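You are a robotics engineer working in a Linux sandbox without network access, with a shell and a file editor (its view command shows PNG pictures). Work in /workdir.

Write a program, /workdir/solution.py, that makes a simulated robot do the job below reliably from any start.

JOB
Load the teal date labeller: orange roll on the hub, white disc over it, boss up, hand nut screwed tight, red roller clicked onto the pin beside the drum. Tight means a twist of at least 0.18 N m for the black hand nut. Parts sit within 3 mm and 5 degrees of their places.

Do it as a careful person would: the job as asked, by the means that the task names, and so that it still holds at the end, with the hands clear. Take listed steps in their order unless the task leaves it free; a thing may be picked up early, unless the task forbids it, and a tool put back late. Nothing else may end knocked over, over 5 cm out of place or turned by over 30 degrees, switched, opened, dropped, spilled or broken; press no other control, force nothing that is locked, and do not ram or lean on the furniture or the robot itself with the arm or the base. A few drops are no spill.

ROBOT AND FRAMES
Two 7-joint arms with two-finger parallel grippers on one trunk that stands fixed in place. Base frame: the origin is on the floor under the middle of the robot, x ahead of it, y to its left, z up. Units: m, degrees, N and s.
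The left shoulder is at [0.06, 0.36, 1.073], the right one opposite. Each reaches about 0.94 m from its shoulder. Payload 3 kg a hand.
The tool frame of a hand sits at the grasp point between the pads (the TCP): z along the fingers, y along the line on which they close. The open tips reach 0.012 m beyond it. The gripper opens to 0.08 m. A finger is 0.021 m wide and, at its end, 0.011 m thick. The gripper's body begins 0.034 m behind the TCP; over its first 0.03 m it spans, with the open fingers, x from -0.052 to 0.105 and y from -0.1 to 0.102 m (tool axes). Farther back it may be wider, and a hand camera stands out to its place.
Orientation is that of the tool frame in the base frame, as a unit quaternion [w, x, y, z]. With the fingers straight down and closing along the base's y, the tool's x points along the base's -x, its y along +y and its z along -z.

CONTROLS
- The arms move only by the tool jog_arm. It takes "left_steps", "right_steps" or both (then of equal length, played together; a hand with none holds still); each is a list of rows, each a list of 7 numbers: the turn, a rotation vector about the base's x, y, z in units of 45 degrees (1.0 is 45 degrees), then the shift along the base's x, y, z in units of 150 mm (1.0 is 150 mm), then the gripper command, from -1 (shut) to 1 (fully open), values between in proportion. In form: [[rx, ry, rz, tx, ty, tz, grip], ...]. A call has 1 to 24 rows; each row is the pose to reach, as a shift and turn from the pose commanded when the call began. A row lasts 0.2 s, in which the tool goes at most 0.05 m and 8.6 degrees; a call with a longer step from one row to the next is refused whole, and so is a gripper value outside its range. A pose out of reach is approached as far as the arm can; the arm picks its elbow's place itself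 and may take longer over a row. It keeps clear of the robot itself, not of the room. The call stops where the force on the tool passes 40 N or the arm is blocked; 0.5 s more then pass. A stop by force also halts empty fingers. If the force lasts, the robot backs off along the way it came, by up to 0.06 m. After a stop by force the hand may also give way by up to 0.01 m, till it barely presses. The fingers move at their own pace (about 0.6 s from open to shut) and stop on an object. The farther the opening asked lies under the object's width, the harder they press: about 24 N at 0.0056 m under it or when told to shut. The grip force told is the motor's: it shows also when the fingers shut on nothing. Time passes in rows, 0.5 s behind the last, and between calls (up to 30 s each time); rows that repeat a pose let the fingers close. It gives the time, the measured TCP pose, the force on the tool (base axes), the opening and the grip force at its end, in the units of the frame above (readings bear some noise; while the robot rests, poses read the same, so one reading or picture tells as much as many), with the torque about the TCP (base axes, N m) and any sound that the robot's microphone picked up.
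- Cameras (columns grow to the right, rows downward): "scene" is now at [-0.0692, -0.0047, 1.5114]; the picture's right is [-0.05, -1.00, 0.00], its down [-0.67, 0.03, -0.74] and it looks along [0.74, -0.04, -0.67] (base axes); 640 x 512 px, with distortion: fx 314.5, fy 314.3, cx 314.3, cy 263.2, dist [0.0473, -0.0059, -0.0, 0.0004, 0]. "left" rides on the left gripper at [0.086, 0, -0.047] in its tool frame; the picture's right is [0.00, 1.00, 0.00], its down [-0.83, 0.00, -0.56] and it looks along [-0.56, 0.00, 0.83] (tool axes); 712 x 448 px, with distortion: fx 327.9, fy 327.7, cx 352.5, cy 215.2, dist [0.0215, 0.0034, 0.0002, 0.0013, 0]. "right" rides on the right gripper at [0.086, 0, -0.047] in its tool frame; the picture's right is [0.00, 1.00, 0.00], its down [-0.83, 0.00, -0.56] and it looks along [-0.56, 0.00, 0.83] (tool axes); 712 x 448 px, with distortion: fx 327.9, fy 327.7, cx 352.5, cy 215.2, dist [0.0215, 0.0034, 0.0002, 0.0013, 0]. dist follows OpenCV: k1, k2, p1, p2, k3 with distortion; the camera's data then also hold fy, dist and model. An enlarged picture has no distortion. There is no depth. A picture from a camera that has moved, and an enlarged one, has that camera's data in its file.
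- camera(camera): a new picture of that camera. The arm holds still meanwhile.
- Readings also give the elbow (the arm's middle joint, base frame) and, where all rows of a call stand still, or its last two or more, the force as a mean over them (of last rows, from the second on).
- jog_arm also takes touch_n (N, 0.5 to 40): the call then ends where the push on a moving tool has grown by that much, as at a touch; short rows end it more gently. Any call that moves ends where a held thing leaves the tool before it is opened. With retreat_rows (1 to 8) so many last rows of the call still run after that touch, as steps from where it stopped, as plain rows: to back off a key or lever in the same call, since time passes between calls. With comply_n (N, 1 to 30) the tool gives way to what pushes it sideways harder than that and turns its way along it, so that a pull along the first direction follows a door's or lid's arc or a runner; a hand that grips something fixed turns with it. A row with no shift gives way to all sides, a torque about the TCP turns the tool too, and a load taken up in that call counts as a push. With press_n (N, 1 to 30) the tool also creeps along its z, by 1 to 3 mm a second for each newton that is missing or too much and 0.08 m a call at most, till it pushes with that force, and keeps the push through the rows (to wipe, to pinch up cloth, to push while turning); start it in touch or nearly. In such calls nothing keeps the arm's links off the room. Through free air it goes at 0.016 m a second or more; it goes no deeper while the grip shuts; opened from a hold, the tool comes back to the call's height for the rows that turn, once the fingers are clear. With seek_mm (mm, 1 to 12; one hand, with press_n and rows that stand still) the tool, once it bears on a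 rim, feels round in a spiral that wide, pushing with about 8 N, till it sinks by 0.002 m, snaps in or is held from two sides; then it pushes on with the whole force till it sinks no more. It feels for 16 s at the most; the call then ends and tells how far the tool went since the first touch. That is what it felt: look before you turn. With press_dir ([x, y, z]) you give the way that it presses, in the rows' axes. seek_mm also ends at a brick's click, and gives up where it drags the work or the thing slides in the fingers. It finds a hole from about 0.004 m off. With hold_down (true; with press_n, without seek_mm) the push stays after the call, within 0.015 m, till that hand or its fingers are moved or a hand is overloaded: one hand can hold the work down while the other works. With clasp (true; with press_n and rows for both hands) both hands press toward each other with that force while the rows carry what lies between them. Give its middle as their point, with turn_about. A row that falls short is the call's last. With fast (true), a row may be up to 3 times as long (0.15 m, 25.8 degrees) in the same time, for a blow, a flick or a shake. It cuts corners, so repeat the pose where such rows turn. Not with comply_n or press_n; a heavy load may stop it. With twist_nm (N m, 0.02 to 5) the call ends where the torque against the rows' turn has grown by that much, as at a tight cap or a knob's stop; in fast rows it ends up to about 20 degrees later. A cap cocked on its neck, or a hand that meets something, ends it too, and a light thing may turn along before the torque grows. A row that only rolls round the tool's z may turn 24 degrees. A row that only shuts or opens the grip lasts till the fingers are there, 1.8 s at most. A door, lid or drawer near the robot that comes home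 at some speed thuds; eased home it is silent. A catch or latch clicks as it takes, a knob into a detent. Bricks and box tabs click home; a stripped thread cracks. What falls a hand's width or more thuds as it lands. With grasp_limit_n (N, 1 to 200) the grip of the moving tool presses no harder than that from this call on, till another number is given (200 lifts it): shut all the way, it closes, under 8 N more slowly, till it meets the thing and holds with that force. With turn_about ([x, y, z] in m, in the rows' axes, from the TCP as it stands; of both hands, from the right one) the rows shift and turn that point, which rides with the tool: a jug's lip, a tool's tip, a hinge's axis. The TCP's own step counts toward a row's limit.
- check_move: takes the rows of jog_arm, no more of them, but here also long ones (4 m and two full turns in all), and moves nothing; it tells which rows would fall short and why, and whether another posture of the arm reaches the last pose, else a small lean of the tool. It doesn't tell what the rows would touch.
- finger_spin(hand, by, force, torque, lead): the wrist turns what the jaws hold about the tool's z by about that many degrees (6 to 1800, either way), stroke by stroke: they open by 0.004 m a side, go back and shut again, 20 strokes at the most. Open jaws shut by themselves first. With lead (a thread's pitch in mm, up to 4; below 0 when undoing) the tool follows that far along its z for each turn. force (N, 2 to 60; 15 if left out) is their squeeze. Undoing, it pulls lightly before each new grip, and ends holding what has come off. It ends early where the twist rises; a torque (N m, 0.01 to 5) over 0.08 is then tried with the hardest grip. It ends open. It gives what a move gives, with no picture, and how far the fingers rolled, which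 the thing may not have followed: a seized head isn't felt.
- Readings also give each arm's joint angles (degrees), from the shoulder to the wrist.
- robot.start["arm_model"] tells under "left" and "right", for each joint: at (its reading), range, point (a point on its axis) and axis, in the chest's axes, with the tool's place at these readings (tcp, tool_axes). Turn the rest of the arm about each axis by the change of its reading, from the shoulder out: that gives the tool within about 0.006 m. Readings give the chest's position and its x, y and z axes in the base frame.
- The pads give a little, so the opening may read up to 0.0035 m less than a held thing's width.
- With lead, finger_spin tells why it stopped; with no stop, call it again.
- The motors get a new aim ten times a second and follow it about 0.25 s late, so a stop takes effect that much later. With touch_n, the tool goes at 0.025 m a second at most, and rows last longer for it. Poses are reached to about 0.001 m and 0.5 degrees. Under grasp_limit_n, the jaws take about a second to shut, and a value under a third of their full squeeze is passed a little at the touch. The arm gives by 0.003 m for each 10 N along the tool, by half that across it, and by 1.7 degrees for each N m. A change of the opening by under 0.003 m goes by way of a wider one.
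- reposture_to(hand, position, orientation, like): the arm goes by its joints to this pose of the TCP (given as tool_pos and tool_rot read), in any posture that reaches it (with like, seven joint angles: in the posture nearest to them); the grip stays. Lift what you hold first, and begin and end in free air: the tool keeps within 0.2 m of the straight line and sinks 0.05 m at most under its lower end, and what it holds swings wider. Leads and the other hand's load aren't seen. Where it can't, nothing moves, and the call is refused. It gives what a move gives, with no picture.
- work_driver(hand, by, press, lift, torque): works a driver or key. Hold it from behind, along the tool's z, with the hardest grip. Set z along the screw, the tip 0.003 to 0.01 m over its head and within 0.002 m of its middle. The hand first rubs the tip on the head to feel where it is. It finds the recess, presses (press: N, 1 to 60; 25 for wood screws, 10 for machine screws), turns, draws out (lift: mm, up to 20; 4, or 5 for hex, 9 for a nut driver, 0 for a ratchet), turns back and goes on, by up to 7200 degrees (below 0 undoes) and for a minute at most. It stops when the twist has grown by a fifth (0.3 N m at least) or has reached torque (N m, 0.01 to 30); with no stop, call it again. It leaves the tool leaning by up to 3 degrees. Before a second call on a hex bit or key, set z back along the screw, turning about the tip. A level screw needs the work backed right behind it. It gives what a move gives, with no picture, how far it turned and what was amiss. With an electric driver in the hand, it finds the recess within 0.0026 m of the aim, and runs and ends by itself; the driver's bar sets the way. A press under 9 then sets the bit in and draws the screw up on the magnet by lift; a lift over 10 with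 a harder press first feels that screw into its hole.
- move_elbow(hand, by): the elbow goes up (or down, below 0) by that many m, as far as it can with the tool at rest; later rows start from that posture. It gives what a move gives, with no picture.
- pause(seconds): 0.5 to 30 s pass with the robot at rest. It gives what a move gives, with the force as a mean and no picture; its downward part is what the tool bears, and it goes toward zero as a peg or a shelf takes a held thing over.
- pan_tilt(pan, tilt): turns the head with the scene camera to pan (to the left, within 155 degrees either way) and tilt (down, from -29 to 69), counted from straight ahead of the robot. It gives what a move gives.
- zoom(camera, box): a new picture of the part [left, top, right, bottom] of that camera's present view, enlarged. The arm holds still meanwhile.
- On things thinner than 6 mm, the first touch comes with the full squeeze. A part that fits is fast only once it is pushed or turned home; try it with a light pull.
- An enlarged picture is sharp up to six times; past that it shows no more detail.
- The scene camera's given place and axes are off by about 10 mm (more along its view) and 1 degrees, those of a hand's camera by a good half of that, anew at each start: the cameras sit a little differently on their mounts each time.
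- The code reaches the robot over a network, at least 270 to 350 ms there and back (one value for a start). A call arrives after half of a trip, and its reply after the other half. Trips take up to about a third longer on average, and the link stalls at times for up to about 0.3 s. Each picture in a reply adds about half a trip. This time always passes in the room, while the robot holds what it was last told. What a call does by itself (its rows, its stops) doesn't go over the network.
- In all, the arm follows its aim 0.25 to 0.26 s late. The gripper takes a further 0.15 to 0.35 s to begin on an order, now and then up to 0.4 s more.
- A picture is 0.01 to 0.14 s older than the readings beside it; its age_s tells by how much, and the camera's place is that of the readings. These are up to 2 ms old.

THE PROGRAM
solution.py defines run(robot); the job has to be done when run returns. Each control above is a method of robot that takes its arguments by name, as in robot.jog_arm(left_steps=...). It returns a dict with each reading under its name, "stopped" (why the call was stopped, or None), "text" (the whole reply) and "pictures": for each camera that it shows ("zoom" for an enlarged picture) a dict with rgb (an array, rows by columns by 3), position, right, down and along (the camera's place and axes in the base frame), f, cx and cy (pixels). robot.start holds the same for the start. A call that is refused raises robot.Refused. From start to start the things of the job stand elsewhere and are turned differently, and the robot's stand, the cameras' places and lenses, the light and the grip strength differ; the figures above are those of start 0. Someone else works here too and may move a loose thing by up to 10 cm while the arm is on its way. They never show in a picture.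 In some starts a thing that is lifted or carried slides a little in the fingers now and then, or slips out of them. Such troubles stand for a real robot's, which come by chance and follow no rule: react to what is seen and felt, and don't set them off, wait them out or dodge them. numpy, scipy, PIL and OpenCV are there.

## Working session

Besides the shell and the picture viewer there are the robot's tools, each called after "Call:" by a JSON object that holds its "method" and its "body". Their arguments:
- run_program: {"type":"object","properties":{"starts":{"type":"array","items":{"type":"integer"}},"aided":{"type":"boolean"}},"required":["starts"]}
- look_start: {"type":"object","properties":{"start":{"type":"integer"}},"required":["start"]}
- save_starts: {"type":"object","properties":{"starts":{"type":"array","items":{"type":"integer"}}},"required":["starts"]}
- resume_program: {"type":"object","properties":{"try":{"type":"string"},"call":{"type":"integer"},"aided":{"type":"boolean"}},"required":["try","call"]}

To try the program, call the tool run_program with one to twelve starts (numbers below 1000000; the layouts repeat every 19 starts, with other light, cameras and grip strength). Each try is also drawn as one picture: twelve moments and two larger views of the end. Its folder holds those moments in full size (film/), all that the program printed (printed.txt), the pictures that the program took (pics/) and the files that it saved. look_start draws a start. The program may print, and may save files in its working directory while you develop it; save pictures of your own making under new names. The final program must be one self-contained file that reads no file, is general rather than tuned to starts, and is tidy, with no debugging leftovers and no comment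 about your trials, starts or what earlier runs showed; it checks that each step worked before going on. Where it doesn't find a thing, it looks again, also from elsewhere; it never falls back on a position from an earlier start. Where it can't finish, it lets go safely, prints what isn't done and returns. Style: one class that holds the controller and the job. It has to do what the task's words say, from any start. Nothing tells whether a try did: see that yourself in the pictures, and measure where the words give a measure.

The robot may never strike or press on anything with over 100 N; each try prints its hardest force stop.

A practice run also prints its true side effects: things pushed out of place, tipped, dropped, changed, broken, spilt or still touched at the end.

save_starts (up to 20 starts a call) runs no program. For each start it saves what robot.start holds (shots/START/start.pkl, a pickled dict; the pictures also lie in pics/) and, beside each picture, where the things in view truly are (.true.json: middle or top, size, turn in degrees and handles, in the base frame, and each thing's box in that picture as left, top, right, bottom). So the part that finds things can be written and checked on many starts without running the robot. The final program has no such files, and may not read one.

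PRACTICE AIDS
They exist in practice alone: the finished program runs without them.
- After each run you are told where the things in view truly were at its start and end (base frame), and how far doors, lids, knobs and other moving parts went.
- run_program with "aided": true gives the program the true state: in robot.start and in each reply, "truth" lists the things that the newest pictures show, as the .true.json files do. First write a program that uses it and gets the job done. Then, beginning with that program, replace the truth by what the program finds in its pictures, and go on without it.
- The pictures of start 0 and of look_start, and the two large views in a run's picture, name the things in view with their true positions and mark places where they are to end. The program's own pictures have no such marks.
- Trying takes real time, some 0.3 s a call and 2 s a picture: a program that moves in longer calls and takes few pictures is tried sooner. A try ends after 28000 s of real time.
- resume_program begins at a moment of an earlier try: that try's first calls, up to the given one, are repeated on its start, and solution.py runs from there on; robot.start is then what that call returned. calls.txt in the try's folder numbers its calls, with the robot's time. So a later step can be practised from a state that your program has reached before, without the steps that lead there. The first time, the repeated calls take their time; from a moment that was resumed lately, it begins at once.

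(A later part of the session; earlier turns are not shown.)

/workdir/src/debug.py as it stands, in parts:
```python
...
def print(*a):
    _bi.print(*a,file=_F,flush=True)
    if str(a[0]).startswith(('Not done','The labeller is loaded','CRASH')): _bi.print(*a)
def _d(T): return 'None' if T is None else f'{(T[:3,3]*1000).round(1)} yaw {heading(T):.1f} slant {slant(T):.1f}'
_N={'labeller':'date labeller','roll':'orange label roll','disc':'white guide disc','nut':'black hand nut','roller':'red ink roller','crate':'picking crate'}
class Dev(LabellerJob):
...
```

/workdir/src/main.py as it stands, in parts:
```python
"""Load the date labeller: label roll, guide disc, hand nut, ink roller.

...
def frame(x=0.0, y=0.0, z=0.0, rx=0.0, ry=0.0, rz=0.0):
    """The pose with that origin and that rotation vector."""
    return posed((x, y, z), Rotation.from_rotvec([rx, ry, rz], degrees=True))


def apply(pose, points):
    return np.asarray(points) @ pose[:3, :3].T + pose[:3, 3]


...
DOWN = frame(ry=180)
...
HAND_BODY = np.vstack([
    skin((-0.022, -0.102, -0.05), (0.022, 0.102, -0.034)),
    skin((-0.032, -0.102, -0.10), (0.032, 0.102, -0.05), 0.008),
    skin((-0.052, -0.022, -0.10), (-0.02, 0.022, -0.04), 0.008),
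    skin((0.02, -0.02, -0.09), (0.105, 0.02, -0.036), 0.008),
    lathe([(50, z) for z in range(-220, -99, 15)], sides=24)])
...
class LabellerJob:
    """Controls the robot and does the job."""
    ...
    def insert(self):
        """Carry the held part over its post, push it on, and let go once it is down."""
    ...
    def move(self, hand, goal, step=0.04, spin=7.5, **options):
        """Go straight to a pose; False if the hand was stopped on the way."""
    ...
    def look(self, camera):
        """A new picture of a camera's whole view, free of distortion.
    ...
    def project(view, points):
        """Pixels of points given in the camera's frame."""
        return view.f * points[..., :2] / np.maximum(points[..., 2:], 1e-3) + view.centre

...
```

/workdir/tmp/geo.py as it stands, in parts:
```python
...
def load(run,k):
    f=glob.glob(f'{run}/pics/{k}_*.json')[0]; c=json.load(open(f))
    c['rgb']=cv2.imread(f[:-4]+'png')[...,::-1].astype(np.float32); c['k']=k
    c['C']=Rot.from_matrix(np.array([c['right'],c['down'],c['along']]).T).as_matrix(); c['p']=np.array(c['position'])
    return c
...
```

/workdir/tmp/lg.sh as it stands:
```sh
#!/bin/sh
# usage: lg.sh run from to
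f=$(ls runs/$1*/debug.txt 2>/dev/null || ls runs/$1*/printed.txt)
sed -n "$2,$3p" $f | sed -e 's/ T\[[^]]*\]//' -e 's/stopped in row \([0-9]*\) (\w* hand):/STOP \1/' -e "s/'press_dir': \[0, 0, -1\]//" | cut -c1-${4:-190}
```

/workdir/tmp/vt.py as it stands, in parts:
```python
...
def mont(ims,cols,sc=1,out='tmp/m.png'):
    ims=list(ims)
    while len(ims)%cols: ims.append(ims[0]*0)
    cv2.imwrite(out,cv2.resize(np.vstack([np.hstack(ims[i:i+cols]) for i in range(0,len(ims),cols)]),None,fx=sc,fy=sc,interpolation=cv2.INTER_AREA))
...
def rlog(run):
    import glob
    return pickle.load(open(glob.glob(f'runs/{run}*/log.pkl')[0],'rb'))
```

```bash
cd /workdir && python3 - <<'E'
import sys,glob; sys.path.insert(0,'tmp')
from vt import *
N={'labeller':'date labeller','roll':'orange label roll','disc':'white guide disc','nut':'black hand nut','roller':'red ink roller'}
for d in sorted(glob.glob('runs/01[78]_*'))+['runs/014_start4','runs/014_start6','runs/014_start2']:
    log=pickle.load(open(d+'/log.pkl','rb')); last={}
    for i,e in enumerate(log):
        for k,n in N.items():
            t=e['truth'].get(n)
            if not t: continue
            if k in last and norm(np.subtract(t['centre'],last[k]['centre'])[:2])>0.015 and abs(t['centre'][2]-last[k]['centre'][2])<0.003 and not (k in e['fitted']) and not(e['load'] and e['load']['name']==k):
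                print(d[5:],k,'moved',(np.subtract(t['centre'],last[k]['centre'])*1000)[:2].round(),'turn',round(t['yaw']-last[k]['yaw']),'seen at',i,e['who'],'load',e['load'] and e['load']['name'],'fitted',len(e['fitted']))
            last[k]=t
E
g(){ n=$(grep -n "$2" runs/$1/debug.txt | head -1 | cut -d: -f1); tmp/lg.sh $1 $((n-$3)) $((n+$4)) 150; echo; }; g 018_start23 "slipped" 3 0;  grep -h -B1 -A0 seek_mm runs/018_start12/debug.txt runs/018_start30/debug.txt | sed -e 's/ T\[[^]]*\]//' -e "s/'press_dir': \[0, 0, -1\]//" | cut -c1-200; grep "fit labeller" runs/018_start30/debug.txt | awk '{print $(NF-6),$(NF-5),$(NF-4),$(NF-8),$(NF-7)}' | uniq -c
```

```text
017_start0 disc moved [-32.  52.] turn 1 seen at 20 pick load None fitted 1
017_start6 labeller moved [32. 95.] turn 1 seen at 6 look_from_above load None fitted 0
018_start13 labeller moved [91. 27.] turn 1 seen at 6 look_from_above load None fitted 0
018_start13 nut moved [-16.  77.] turn -92 seen at 30 look_from_above load None fitted 2
018_start16 labeller moved [ -5. -56.] turn 0 seen at 6 look_from_above load None fitted 0
018_start17 nut moved [84. 24.] turn 0 seen at 28 pick load None fitted 2
018_start20 labeller moved [-92.  42.] turn 7 seen at 6 look_from_above load None fitted 0
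018_start23 nut moved [ 27. -90.] turn 0 seen at 29 pick load None fitted 2
018_start23 nut moved [-17.   0.] turn -343 seen at 33 look_from_above load None fitted 2
018_start27 labeller moved [-57.  15.] turn -1 seen at 6 look_from_above load None fitted 0
014_start4 labeller moved [ 60. -31.] turn -5 seen at 6 look_from_above load None fitted 0
014_start6 labeller moved [ 22. -91.] turn 0 seen at 6 look_from_above load None fitted 0
   c113 t206.0 r n2  at [ 566.5 -168.4  865.2] yaw 11 err [-0.5 -0.   0.1] 0.1 F[0.2, 0.5, 0.1] gap 0.0307 33.4  
   c114 t207.9 r n5  at [ 568.6 -169.6  914.4] yaw 11 err [ 1.4 -0.5 -1.1] 0.2 F[-0.4, 0.0, -0.8] gap 0.0307 32.6  
   c115 t209.3 r n2  at [ 568.5 -168.7  954.5] yaw 11 err [-0.1  0.9  1.3] 0.0 F[-0.1, -0.3, -0.2] gap 0.0206 0.1  
Trying to put the nut on the stud: the nut slipped out of the fingers.

   c84 t147.1 l n10 {'touch_n': 4} at [731.4  78.7 942. ] yaw -22 err [ 0.8 -0.1 27.2] 0.4 F[-0.9, 0.1, -0.3] gap 0.0243 32.1 stopped in row 3 (left hand): the force on the tool changed by as much 
   c85 t155.7 l n2 {'press_n': 10, , 'seek_mm': 3} at [729.5  79.3 915. ] yaw -23 err [ -1.9   0.6 -27. ] 0.9 F[0.1, 0.4, -0.2] gap 0.0243 32.0 stopped in row 2 (left hand): it sank and bears again, o
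--
   c115 t203.8 l n2 {'touch_n': 4} at [732.4  79.  938.5] yaw -23 err [0.2 0.4 3.9] 0.3 F[-0.7, -0.5, 0.3] gap 0.0302 30.2 stopped in row 2 (left hand): the force on the tool changed by as much 
   c116 t221.4 l n2 {'press_n': 10, , 'seek_mm': 3} at [727.   81.7 934.3] yaw -23 err [-5.4  2.7 -4.2] 0.3 F[8.1, -2.7, -1.2] gap 0.0302 30.5  {'the left tool went since the first touch': [-0.005, 0.
--
   c103 t175.7 l n3 {'touch_n': 4} at [770.   25.6 939.7] yaw -25 err [-0.2 -0.2  3.1] 0.4 F[-0.3, 0.7, -0.7] gap 0.0303 32.2 stopped in row 3 (left hand): the force on the tool changed by as much 
   c104 t193.3 l n2 {'press_n': 10, , 'seek_mm': 3} at [767.6  32.1 935.9] yaw -26 err [-2.4  6.5 -3.8] 1.0 F[7.0, -4.0, 4.1] gap 0.0303 32.2  {'the left tool went since the first touch': [-0.0022, 0.
     19 0.887] yaw -147.0 [0.731, 0.002,
      3 0.887] yaw -145.0 [0.73, 0.007,
      5 0.887] yaw -145.0 [0.731, 0.007,
      2 0.887] yaw -145.0 [0.731, 0.006,
```

```bash
cd /workdir && cat src/main.py > solution.py && cat >> solution.py <<'E'

import pickle
def run(robot):
    j=LabellerJob(robot); out=[]
    j.move('left',frame(0.50,0.27,1.20,rz=-90)@DOWN@frame(ry=-110)@frame()) if False else None
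    j.move('left',frame(0.50,0.25,1.25,rz=-90)@DOWN)
    j.move('left',frame(0.50,0.20,1.20,rz=-90)@DOWN@frame(ry=-55))
    for yaw in (0,90,-90,45):
        j.move('right',frame(0.50,-0.13,1.17,rz=yaw)@DOWN); j.look('right'); v=j.look('left')
        out.append((v.rgb,v.f,v.centre,v.camera,j.tools['right']))
    pickle.dump(out,open('hand.pkl','wb'))
E
```

```text
(no output)
```

Call:
{"method": "run_program", "body": {"starts": [0], "aided": true}}

```text
start 0: the program ran to its end; ended at 27 s after 15 calls; force stops 0; side effects: none; picture: runs/019_start0/film.png
truly, at the start (base frame, m): date labeller middle [0.634, -0.038, 0.887], turned 14.0 degrees; orange label roll middle [0.583, 0.153, 0.861], turned 45.0 degrees; white guide disc middle [0.704, 0.151, 0.858], turned -52.0 degrees; black hand nut middle [0.658, -0.21, 0.858], turned 68.0 degrees; red ink roller middle [0.721, -0.152, 0.87], turned -10.0 degrees; bench scale tare button middle [0.789, 0.275, 0.869], slid to -0.0 (shut 0.0, open 0.002)
truly, at the end (base frame, m): date labeller middle [0.634, -0.038, 0.887], turned 14.0 degrees; orange label roll middle [0.583, 0.153, 0.861], turned 45.0 degrees; white guide disc middle [0.704, 0.151, 0.858], turned -52.0 degrees; black hand nut middle [0.658, -0.21, 0.858], turned 68.0 degrees; red ink roller middle [0.721, -0.152, 0.87], turned -10.0 degrees; bench scale tare button middle [0.789, 0.275, 0.869], slid to -0.0 (shut 0.0, open 0.002)
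truly, parts that move: bench scale tare button slides from 0 (shut) to 2 (open) mm: -0 at the start, -0 to -0 on the way, -0 at the end
```

```bash
cd /workdir && cat > tmp/hand.py <<'E'
import sys; sys.path.insert(0,'tmp')
from vt import *
ims=[]
for rgb,f,c,C,T in pickle.load(open('runs/019_start0/hand.pkl','rb'))[:4]:
    v=Record(f=f,centre=c); im=(np.clip(rgb[...,::-1]*0.65,0,1)**0.8*255).astype(np.uint8)
    u=LabellerJob.project(v,apply(inv(C)@T,[[0,0,-0.06]]))[0]; x0,y0=int(u[0]-130),int(max(u[1]-120,0)); k=2.5
    im=cv2.resize(im[y0:y0+210,x0:x0+260],None,fx=k,fy=k,interpolation=cv2.INTER_CUBIC)
    for p in LabellerJob.project(v,apply(inv(C)@T,np.vstack([HAND_BODY[::3],[[0,0,0],[0,0,0.012]]]))): cv2.circle(im,tuple(((p-[x0,y0])*k).astype(int)),0,(0,255,255),-1)
    ims.append(cv2.resize(im,(650,525)))
mont(ims,2,1)
E
python3 tmp/hand.py
```

```text
(no output)
```

View /workdir/tmp/m.png

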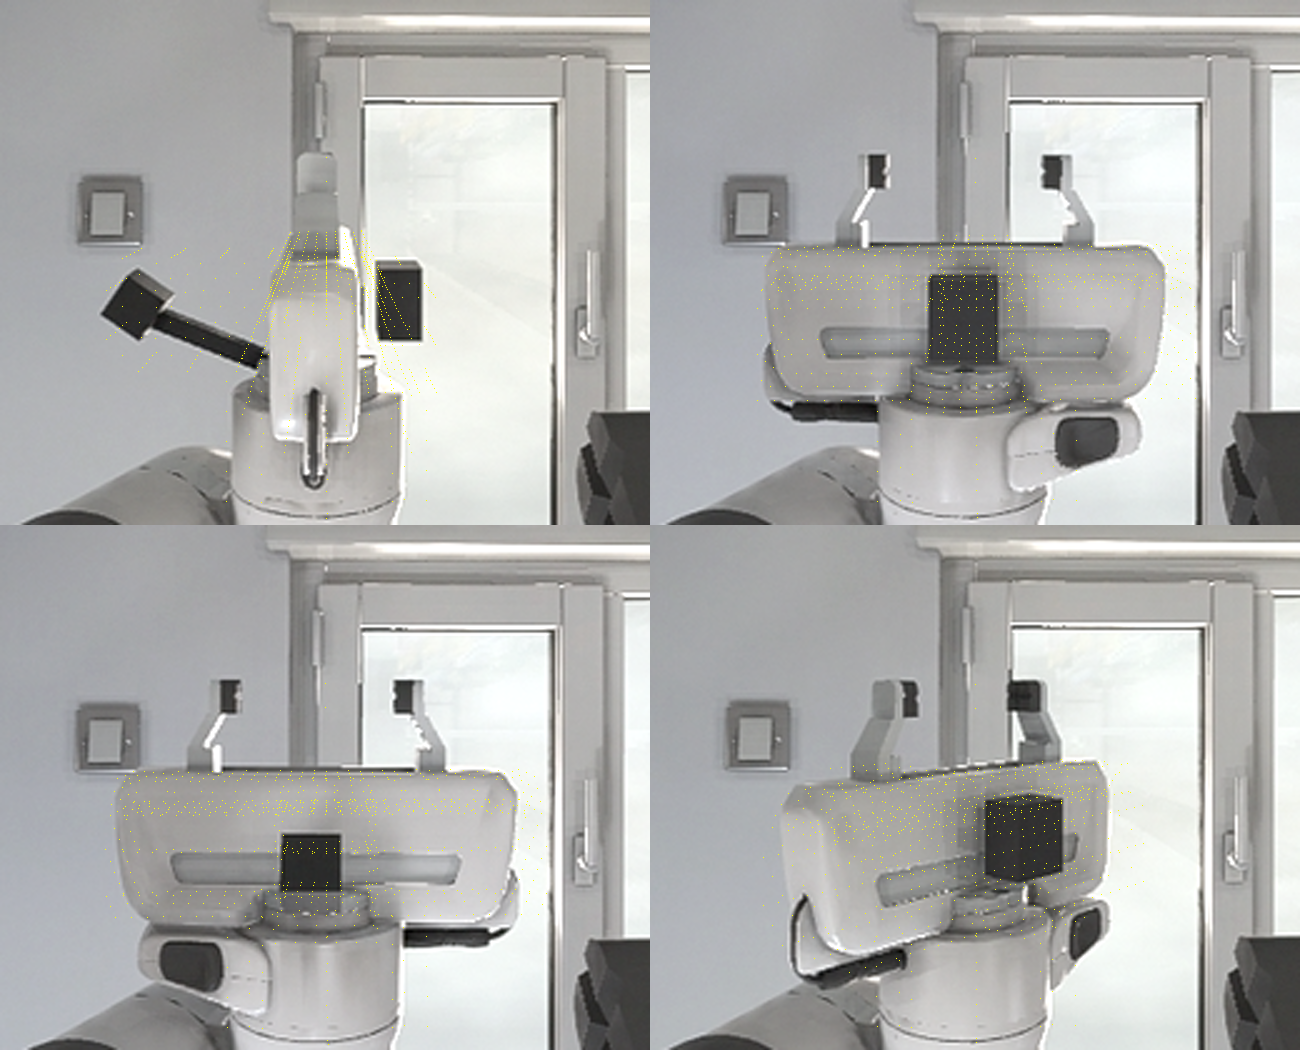

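```bash
cd /workdir && cat dev.sh && sed -n 1,330p src/main.py
```

```text
#!/bin/sh
cat /workdir/src/main.py /workdir/src/debug.py > /workdir/solution.py; python3 -m py_compile /workdir/solution.py
"""Load the date labeller: label roll, guide disc, hand nut, ink roller.

Things are measured by fitting their outlines to the hand cameras' pictures.
Poses are 4 x 4 matrices in the base frame; lengths are in m, angles in degrees.
"""
import itertools
from types import SimpleNamespace as Record

import cv2
import numpy as np
from numpy.linalg import inv, norm
from scipy.spatial import ConvexHull, Delaunay
from scipy.spatial.transform import Rotation


def posed(origin, rotation):
    pose = np.eye(4)
    pose[:3, :3], pose[:3, 3] = rotation.as_matrix(), origin
    return pose


def frame(x=0.0, y=0.0, z=0.0, rx=0.0, ry=0.0, rz=0.0):
    """The pose with that origin and that rotation vector."""
    return posed((x, y, z), Rotation.from_rotvec([rx, ry, rz], degrees=True))


def apply(pose, points):
    return np.asarray(points) @ pose[:3, :3].T + pose[:3, 3]


def turn(start, end):
    """The rotation vector that takes one pose's axes to the other's."""
    return Rotation.from_matrix(end[:3, :3] @ start[:3, :3].T).as_rotvec(degrees=True)


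def slant(pose, upright=np.eye(4)):
    """The angle between the z axes of two poses."""
    return np.degrees(np.arccos(np.clip(pose[:3, 2] @ upright[:3, 2], -1, 1)))


def heading(tool):
    """The turn of a hand about the vertical; 0 where its fingers close along the base's y."""
    return np.degrees(np.arctan2(-tool[0, 1], tool[1, 1]))


def raised(pose, lift):
    return frame(z=lift) @ pose


def grid(*axes):
    return np.stack(np.meshgrid(*axes), -1).reshape(-1, len(axes)).astype(float)


def skin(low, high, step=0.006):
    """Points all over the faces of a box."""
    points = grid(*(np.linspace(a, b, int(np.ceil((b - a) / step)) + 1) for a, b in zip(low, high)))
    return points[(np.isclose(points, low) | np.isclose(points, high)).any(1)]


def lathe(profile, x=0.0, y=0.0, sides=48):
    """Points on a turned body, from its (radius, height) pairs in mm."""
    angle = np.arange(sides) * 2 * np.pi / sides
    return np.vstack([np.c_[x + r * np.cos(angle), y + r * np.sin(angle), np.full(sides, z)]
                      for r, z in profile]) / 1000


def peg(radius, foot, top, edge):
    """The profile of a cylinder whose top edge is rounded."""
    return [(radius, foot)] + [(radius - edge + edge * np.cos(a), top - edge + edge * np.sin(a))
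                               for a in np.linspace(0, np.pi / 2, 4)]


def solid(points, contrast=None):
    """A convex piece. Its outline is measured where it has a colour contrast."""
    planes = np.unique(ConvexHull(points).equations.round(6), axis=0)
    return Record(points=points, contrast=contrast, planes=planes, facing=0)


def ring(radius, height, facing, contrast):
    """A circular edge on a face that looks up (1) or down (-1)."""
    return Record(points=lathe([(radius, height)]), contrast=contrast, planes=None, facing=facing)


# Weights on red, green and blue that rise from a thing's surroundings to the thing.
TEAL = np.array([-1.0, 0.7, 0.3])
ORANGE = np.array([1.0, 0.0, -1.0])
RED = np.array([1.0, -0.5, -0.5])
BLUE = np.array([-0.5, -0.5, 1.0])
DARK = np.full(3, -1 / 3)
POST = 0.2 * DARK - TEAL
ANY = np.zeros(3)  # white on white: any change of colour counts

PLATE_PROFILE = [(0, 2.05), (3, 3.3)] + peg(4.2, 6.25, 23.85, 4.2)
MODELS = {
    'labeller': [
        solid(np.vstack([lathe(PLATE_PROFILE, x, y, 16) for x, y in grid([-90.5, 90.5], [-50.55, 50.55])]), TEAL),
        solid(lathe(peg(12.4, 24, 46, 2.8), -45, 0), POST),
        solid(lathe([(4.03, 46), (4.03, 71.5), (3.08, 74)], -45, 0, 24), POST),
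        solid(lathe(peg(14.15, 24, 45.2, 2), 60, 4), POST),
        solid(lathe(peg(4, 24, 48.4, 3.1), 20, -36, 24), POST),
        solid(lathe(peg(3, 24, 44.4, 3), 36, 22, 24), POST),
        solid(grid([63, 93], [-39.5, -36.5], [24, 49]) / 1000)],
    'crate': [solid(grid([-0.2, 0.2], [-0.15, 0.15], [0, 0.17]))],
    'crate walls': [solid(np.vstack([grid([-0.186, 0.186], [-0.136, 0.136], [0]),
                                     grid([-0.2, 0.2], [-0.15, 0.15], [0.17])]), BLUE)],
    'roll': [solid(lathe([(28, 0), (28, 22)]), ORANGE), ring(14.2, 22, 1, DARK), ring(14.2, 0, -1, DARK)],
    'disc': [solid(lathe([(31, 0), (31, 4)]), ANY), solid(lathe([(13, 4), (13, 16)])),
             ring(31, 4, 1, ANY), ring(13, 16, 1, ANY), ring(4.3, 16, 1, DARK),
             ring(31, 0, -1, ANY), ring(4.3, 0, -1, DARK)],
    'nut': [solid(lathe([(16, 5.2), (16, 17)], sides=8), DARK), solid(lathe([(8, 0), (8, 5.2)])),
            ring(4.25, 17, 1, DARK)],
    'roller': [solid(lathe([(9, 0), (9, 22)]), RED + 0.15 * DARK), solid(lathe([(9.4, 22), (9.4, 25.6)]), RED),
               solid(lathe(peg(6.9, 25.6, 40, 2)), RED)],
}
# width: where the fingers hold it; grasp: height of the grasp point over its foot; gap: opening to come in with;
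# seat: where its foot ends in the labeller's frame; tip: height of the post it goes over;
# spot: colour, radius and height of the patch by which it stands out.
PARTS = {
    'roll': Record(width=0.056, height=0.022, grasp=0.020, gap=0.078, seat=(-0.045, 0, 0.024), tip=0.074,
                   spot=(ORANGE, 0.025, 0.015)),
    'disc': Record(width=0.026, height=0.016, grasp=0.018, gap=0.046, seat=(-0.045, 0, 0.046), tip=0.074,
                   spot=(DARK, 0.004, 0.016)),
    'nut': Record(width=0.032, height=0.017, grasp=0.015, gap=0.052, seat=(-0.045, 0, 0.062), tip=0.074,
                  spot=(DARK, 0.016, 0.010)),
    'roller': Record(width=0.014, height=0.040, grasp=0.039, gap=0.036, seat=(0.036, 0.022, 0.024), tip=0.0444,
                     spot=(RED, 0.010, 0.025)),
}
THREAD_RUN = 0.008  # how far the nut is screwed down from where it first rests on the stud
THREAD_PITCH = 0.00125
TIGHT = 0.18  # N m

SHOULDERS = {'left': np.array([0.06, 0.36, 1.073]), 'right': np.array([0.06, -0.36, 1.073])}
DOWN = frame(ry=180)
PARKED = {'left': frame(0.40, 0.40, 1.2) @ DOWN, 'right': frame(0.40, -0.37, 1.2) @ DOWN}
HAND_BODY = np.vstack([
    skin((-0.022, -0.102, -0.05), (0.022, 0.102, -0.034)),
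    skin((-0.032, -0.102, -0.10), (0.032, 0.102, -0.05), 0.008),
    skin((-0.052, -0.022, -0.10), (-0.02, 0.022, -0.04), 0.008),
    skin((0.02, -0.02, -0.09), (0.105, 0.02, -0.036), 0.008),
    lathe([(50, z) for z in range(-220, -99, 15)], sides=24)])
TIPS = 0.012  # how far the fingers reach beyond the grasp point
BENCH = 0.85  # the usual height of a work bench: a first guess, measured in the survey
OVERVIEW = 0.22  # height over the table at which a hand clears everything
LOOK = 0.05  # how far over its goal a hand stops to look
HOVER = 0.014  # how far over the tip of its post a part is brought at first
SURE = 0.6  # share of an outline that must lie on edges for the thing to count as seen
TRIES = 10


class LabellerJob:
    """Controls the robot and does the job."""

    def __init__(self, robot):
        self.robot = robot
        self.tools, self.gaps = {}, {}  # each hand's pose and the opening of its fingers
        self.note(robot.start)
        self.opening = {hand: 0.08 for hand in SHOULDERS}  # as last ordered
        self.mounts = {hand: [] for hand in SHOULDERS}  # each picture's given camera pose, in the tool's frame
        self.corrections = {hand: np.eye(4) for hand in SHOULDERS}  # the true camera in the given one's frame
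        self.table = BENCH
        self.poses = {}  # the things whose places are known, but for the one that is held
        self.fitted = []  # the parts that are on the labeller
        self.load = None  # the held part: its name, the hand, and its pose in the tool's frame
        self.overview = None  # the latest view from high over the table
        self.stands = []  # where parts have been seen standing: between these places there is table

    # ------------------------------------------------------------------ the job

    def run(self):
        steps = [('survey the table', self.survey),
                 ('put the roll on the hub', lambda: self.mount('roll')),
                 ('put the disc over the roll', lambda: self.mount('disc')),
                 ('put the nut on the stud', lambda: self.mount('nut')),
                 ('screw the nut tight', self.tighten),
                 ('click the roller onto its pin', lambda: self.mount('roller'))]
        while steps and self.attempt(*steps[0]):
            steps.pop(0)
        self.attempt('clear the hands', self.withdraw)
        print('Not done: ' + '; '.join(title for title, _ in steps) if steps else 'The labeller is loaded.')

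    def attempt(self, title, step):
        """Try a step until it has worked; tell whether it has."""
        for _ in range(TRIES):
            try:
                step()
                print(f'Done: {title}.')
                return True
            except (RuntimeError, ValueError, self.robot.Refused) as trouble:
                print(f'Trying to {title}: {trouble}.')
        return False

    def survey(self):
        """Measure the labeller, the table's height, both hand cameras' mounts and the crate."""
        self.poses.clear()
        self.withdraw()
        scene = self.find_from_head()
        guess = self.footprint(scene, TEAL, 0.024)
        hands = sorted(SHOULDERS, key=lambda hand: norm(guess[:3, 3] - SHOULDERS[hand]))
        views = self.view_labeller(hands[0], guess)
        self.calibrate(views, table_play=0.02)
        self.map_crate(scene, guess, views)
        self.feel_table_height(hands[0])
        self.calibrate(views, table_play=0)
        self.calibrate(self.view_labeller(hands[1], self.poses['labeller']), table_play=0)

    def mount(self, name):
        """Bring a part to its post, push it home and see that it sits there."""
        while name not in self.fitted:
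            if self.load:
                self.set_down(self.load.hand)
            self.search(name)
            if name in self.fitted:
                break
            hand, grip, onward = self.plan(name)
            self.pick(name, hand, grip)
            if onward == hand:
                self.insert()
            else:
                self.set_down(onward)

    def withdraw(self):
        """Put down what is held and take both hands away."""
        if self.load:
            self.set_down(self.load.hand)
        for hand in SHOULDERS:
            self.park(hand)

    # ------------------------------------------------------------------ handling parts

    def seat(self, name, loose=False):
        """Where a part belongs; loose: where it first comes to rest, which for the nut is on top of the thread."""
        return self.poses['labeller'] @ frame(*PARTS[name].seat) @ frame(z=THREAD_RUN * (loose and name == 'nut'))

    def entry(self, name):
        """How far over its resting place a part's foot is level with the tip of its post."""
        return self.table + PARTS[name].tip - self.seat(name, loose=True)[2, 3]

    def seated(self, name, pose, within=0.003):
        """Whether a part at this pose is down on its post."""
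        offset = pose[:3, 3] - self.seat(name, loose=True)[:3, 3]
        return norm(offset[:2]) < within and offset[2] < 0.0022 and slant(pose) < 6

    def pick(self, name, hand, grip):
        """Take a part so that it lies in the hand as grip says."""
        part = PARTS[name]
        goal = self.stance(hand, self.poses[name], grip, part.gap, LOOK, [name]).tool
        self.travel(hand, raised(goal, LOOK), gap=part.gap)
        yaw = heading(goal)
        for arrived in (False, True):
            pose = self.track(self.look(hand), name, self.poses[name], 0.012 - 0.006 * arrived)
            if pose is None:
                self.rise(hand)
                raise RuntimeError(f'the {name} is no longer where it was')
            self.poses[name] = pose
            goal = self.aim(pose, grip, yaw)
            if not arrived:
                self.settle(hand, raised(goal, part.height + TIPS + 0.004 - part.grasp), within=0.0015)
                self.move(hand, goal, touch_n=4)
        if self.tools[hand][2, 3] > goal[2, 3] + 0.003:
            self.rise(hand)
            raise RuntimeError(f'the fingers met something beside the {name}')
        self.settle(hand, goal)
        gap = self.set_gap(hand, 0)
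        if abs(gap - part.width) > 0.004:
            self.release(hand, part.gap)
            raise RuntimeError(f'the fingers missed the {name}')
        grip = inv(self.tools[hand]) @ self.poses.pop(name)
        grip[1, 3] = 0
        self.load = Record(name=name, hand=hand, grip=grip)
        self.move(hand, raised(goal, LOOK), step=0.012)

    def insert(self):
        """Carry the held part over its post, push it on, and let go once it is down."""
        name, hand = self.load.name, self.load.hand
        part = PARTS[name]
        for _ in range(4):
            clicked = self.push_on(name, hand, self.hover(name, hand))
            self.look_past_load()
            pose = self.tools[hand] @ self.load.grip
            if self.seated(name, pose, 0.008) and (name != 'roller' or clicked or self.holds_fast(hand)):
                break
            print(f'The {name} has not gone home; lifting it again.')
            if not self.move(hand, raised(self.tools[hand], self.table + part.tip + 0.012 - pose[2, 3]), touch_n=8):
                break
        else:
            raise RuntimeError(f'the {name} does not go onto its post')
        self.poses[name], self.load = pose, None
        self.release(hand, part.gap)
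        view = self.look(hand)
        self.follow_labeller(view)
        pose = self.track(view, name, pose, 0.003)
        if pose is None or not self.seated(name, pose):
            raise RuntimeError(f'the {name} has not stayed in its place')
        self.poses[name] = pose
        self.fitted.append(name)

    def push_on(self, name, hand, goal):
        """Lower the held part, feel for the hole if it lands on the post's tip, and press; tell whether it clicked."""
        heard = self.jog(hand, self.between(self.tools[hand], goal, 0.003), touch_n=4)['text']
        short = self.tools[hand][2, 3] - goal[2, 3]
        if short > self.entry(name) - 0.001:
            rows, feel = 2, {'seek_mm': 3}
        else:
            rows, feel = 4 + int(max(short, 0) / 0.002), {'comply_n': 2}
        heard += self.jog(hand, [self.tools[hand]] * rows, press_n=10, press_dir=[0, 0, -1], **feel)['text']
        return 'snap' in heard

    def hover(self, name, hand):
        """Come down to just over the post, measuring it and the held part; gives the hand's pose at the seat."""
        for _ in range(4):
            lift = self.entry(name) + HOVER
            stance = self.stance(hand, self.seat(name, loose=True), self.load.grip, PARTS[name].width + 0.012, lift)
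            if stance is None:
                break
            goal = stance.tool
            self.travel(hand, raised(goal, lift))
            for nearer in (0.007, 0.002, None):
                planned = goal
                if not self.look_past_load():
                    self.search('labeller', hand)
                    break
                goal = self.aim(self.seat(name, loose=True), self.load.grip, heading(goal))
                if norm(goal[:3, 3] - planned[:3, 3]) > 0.004 or slant(goal, planned) > 4:
                    break
                if nearer is None:
                    return goal
                self.move(hand, raised(goal, self.entry(name) + nearer), touch_n=4)
        raise RuntimeError(f'the {name} cannot be lined up with its post')

    def holds_fast(self, hand):
```

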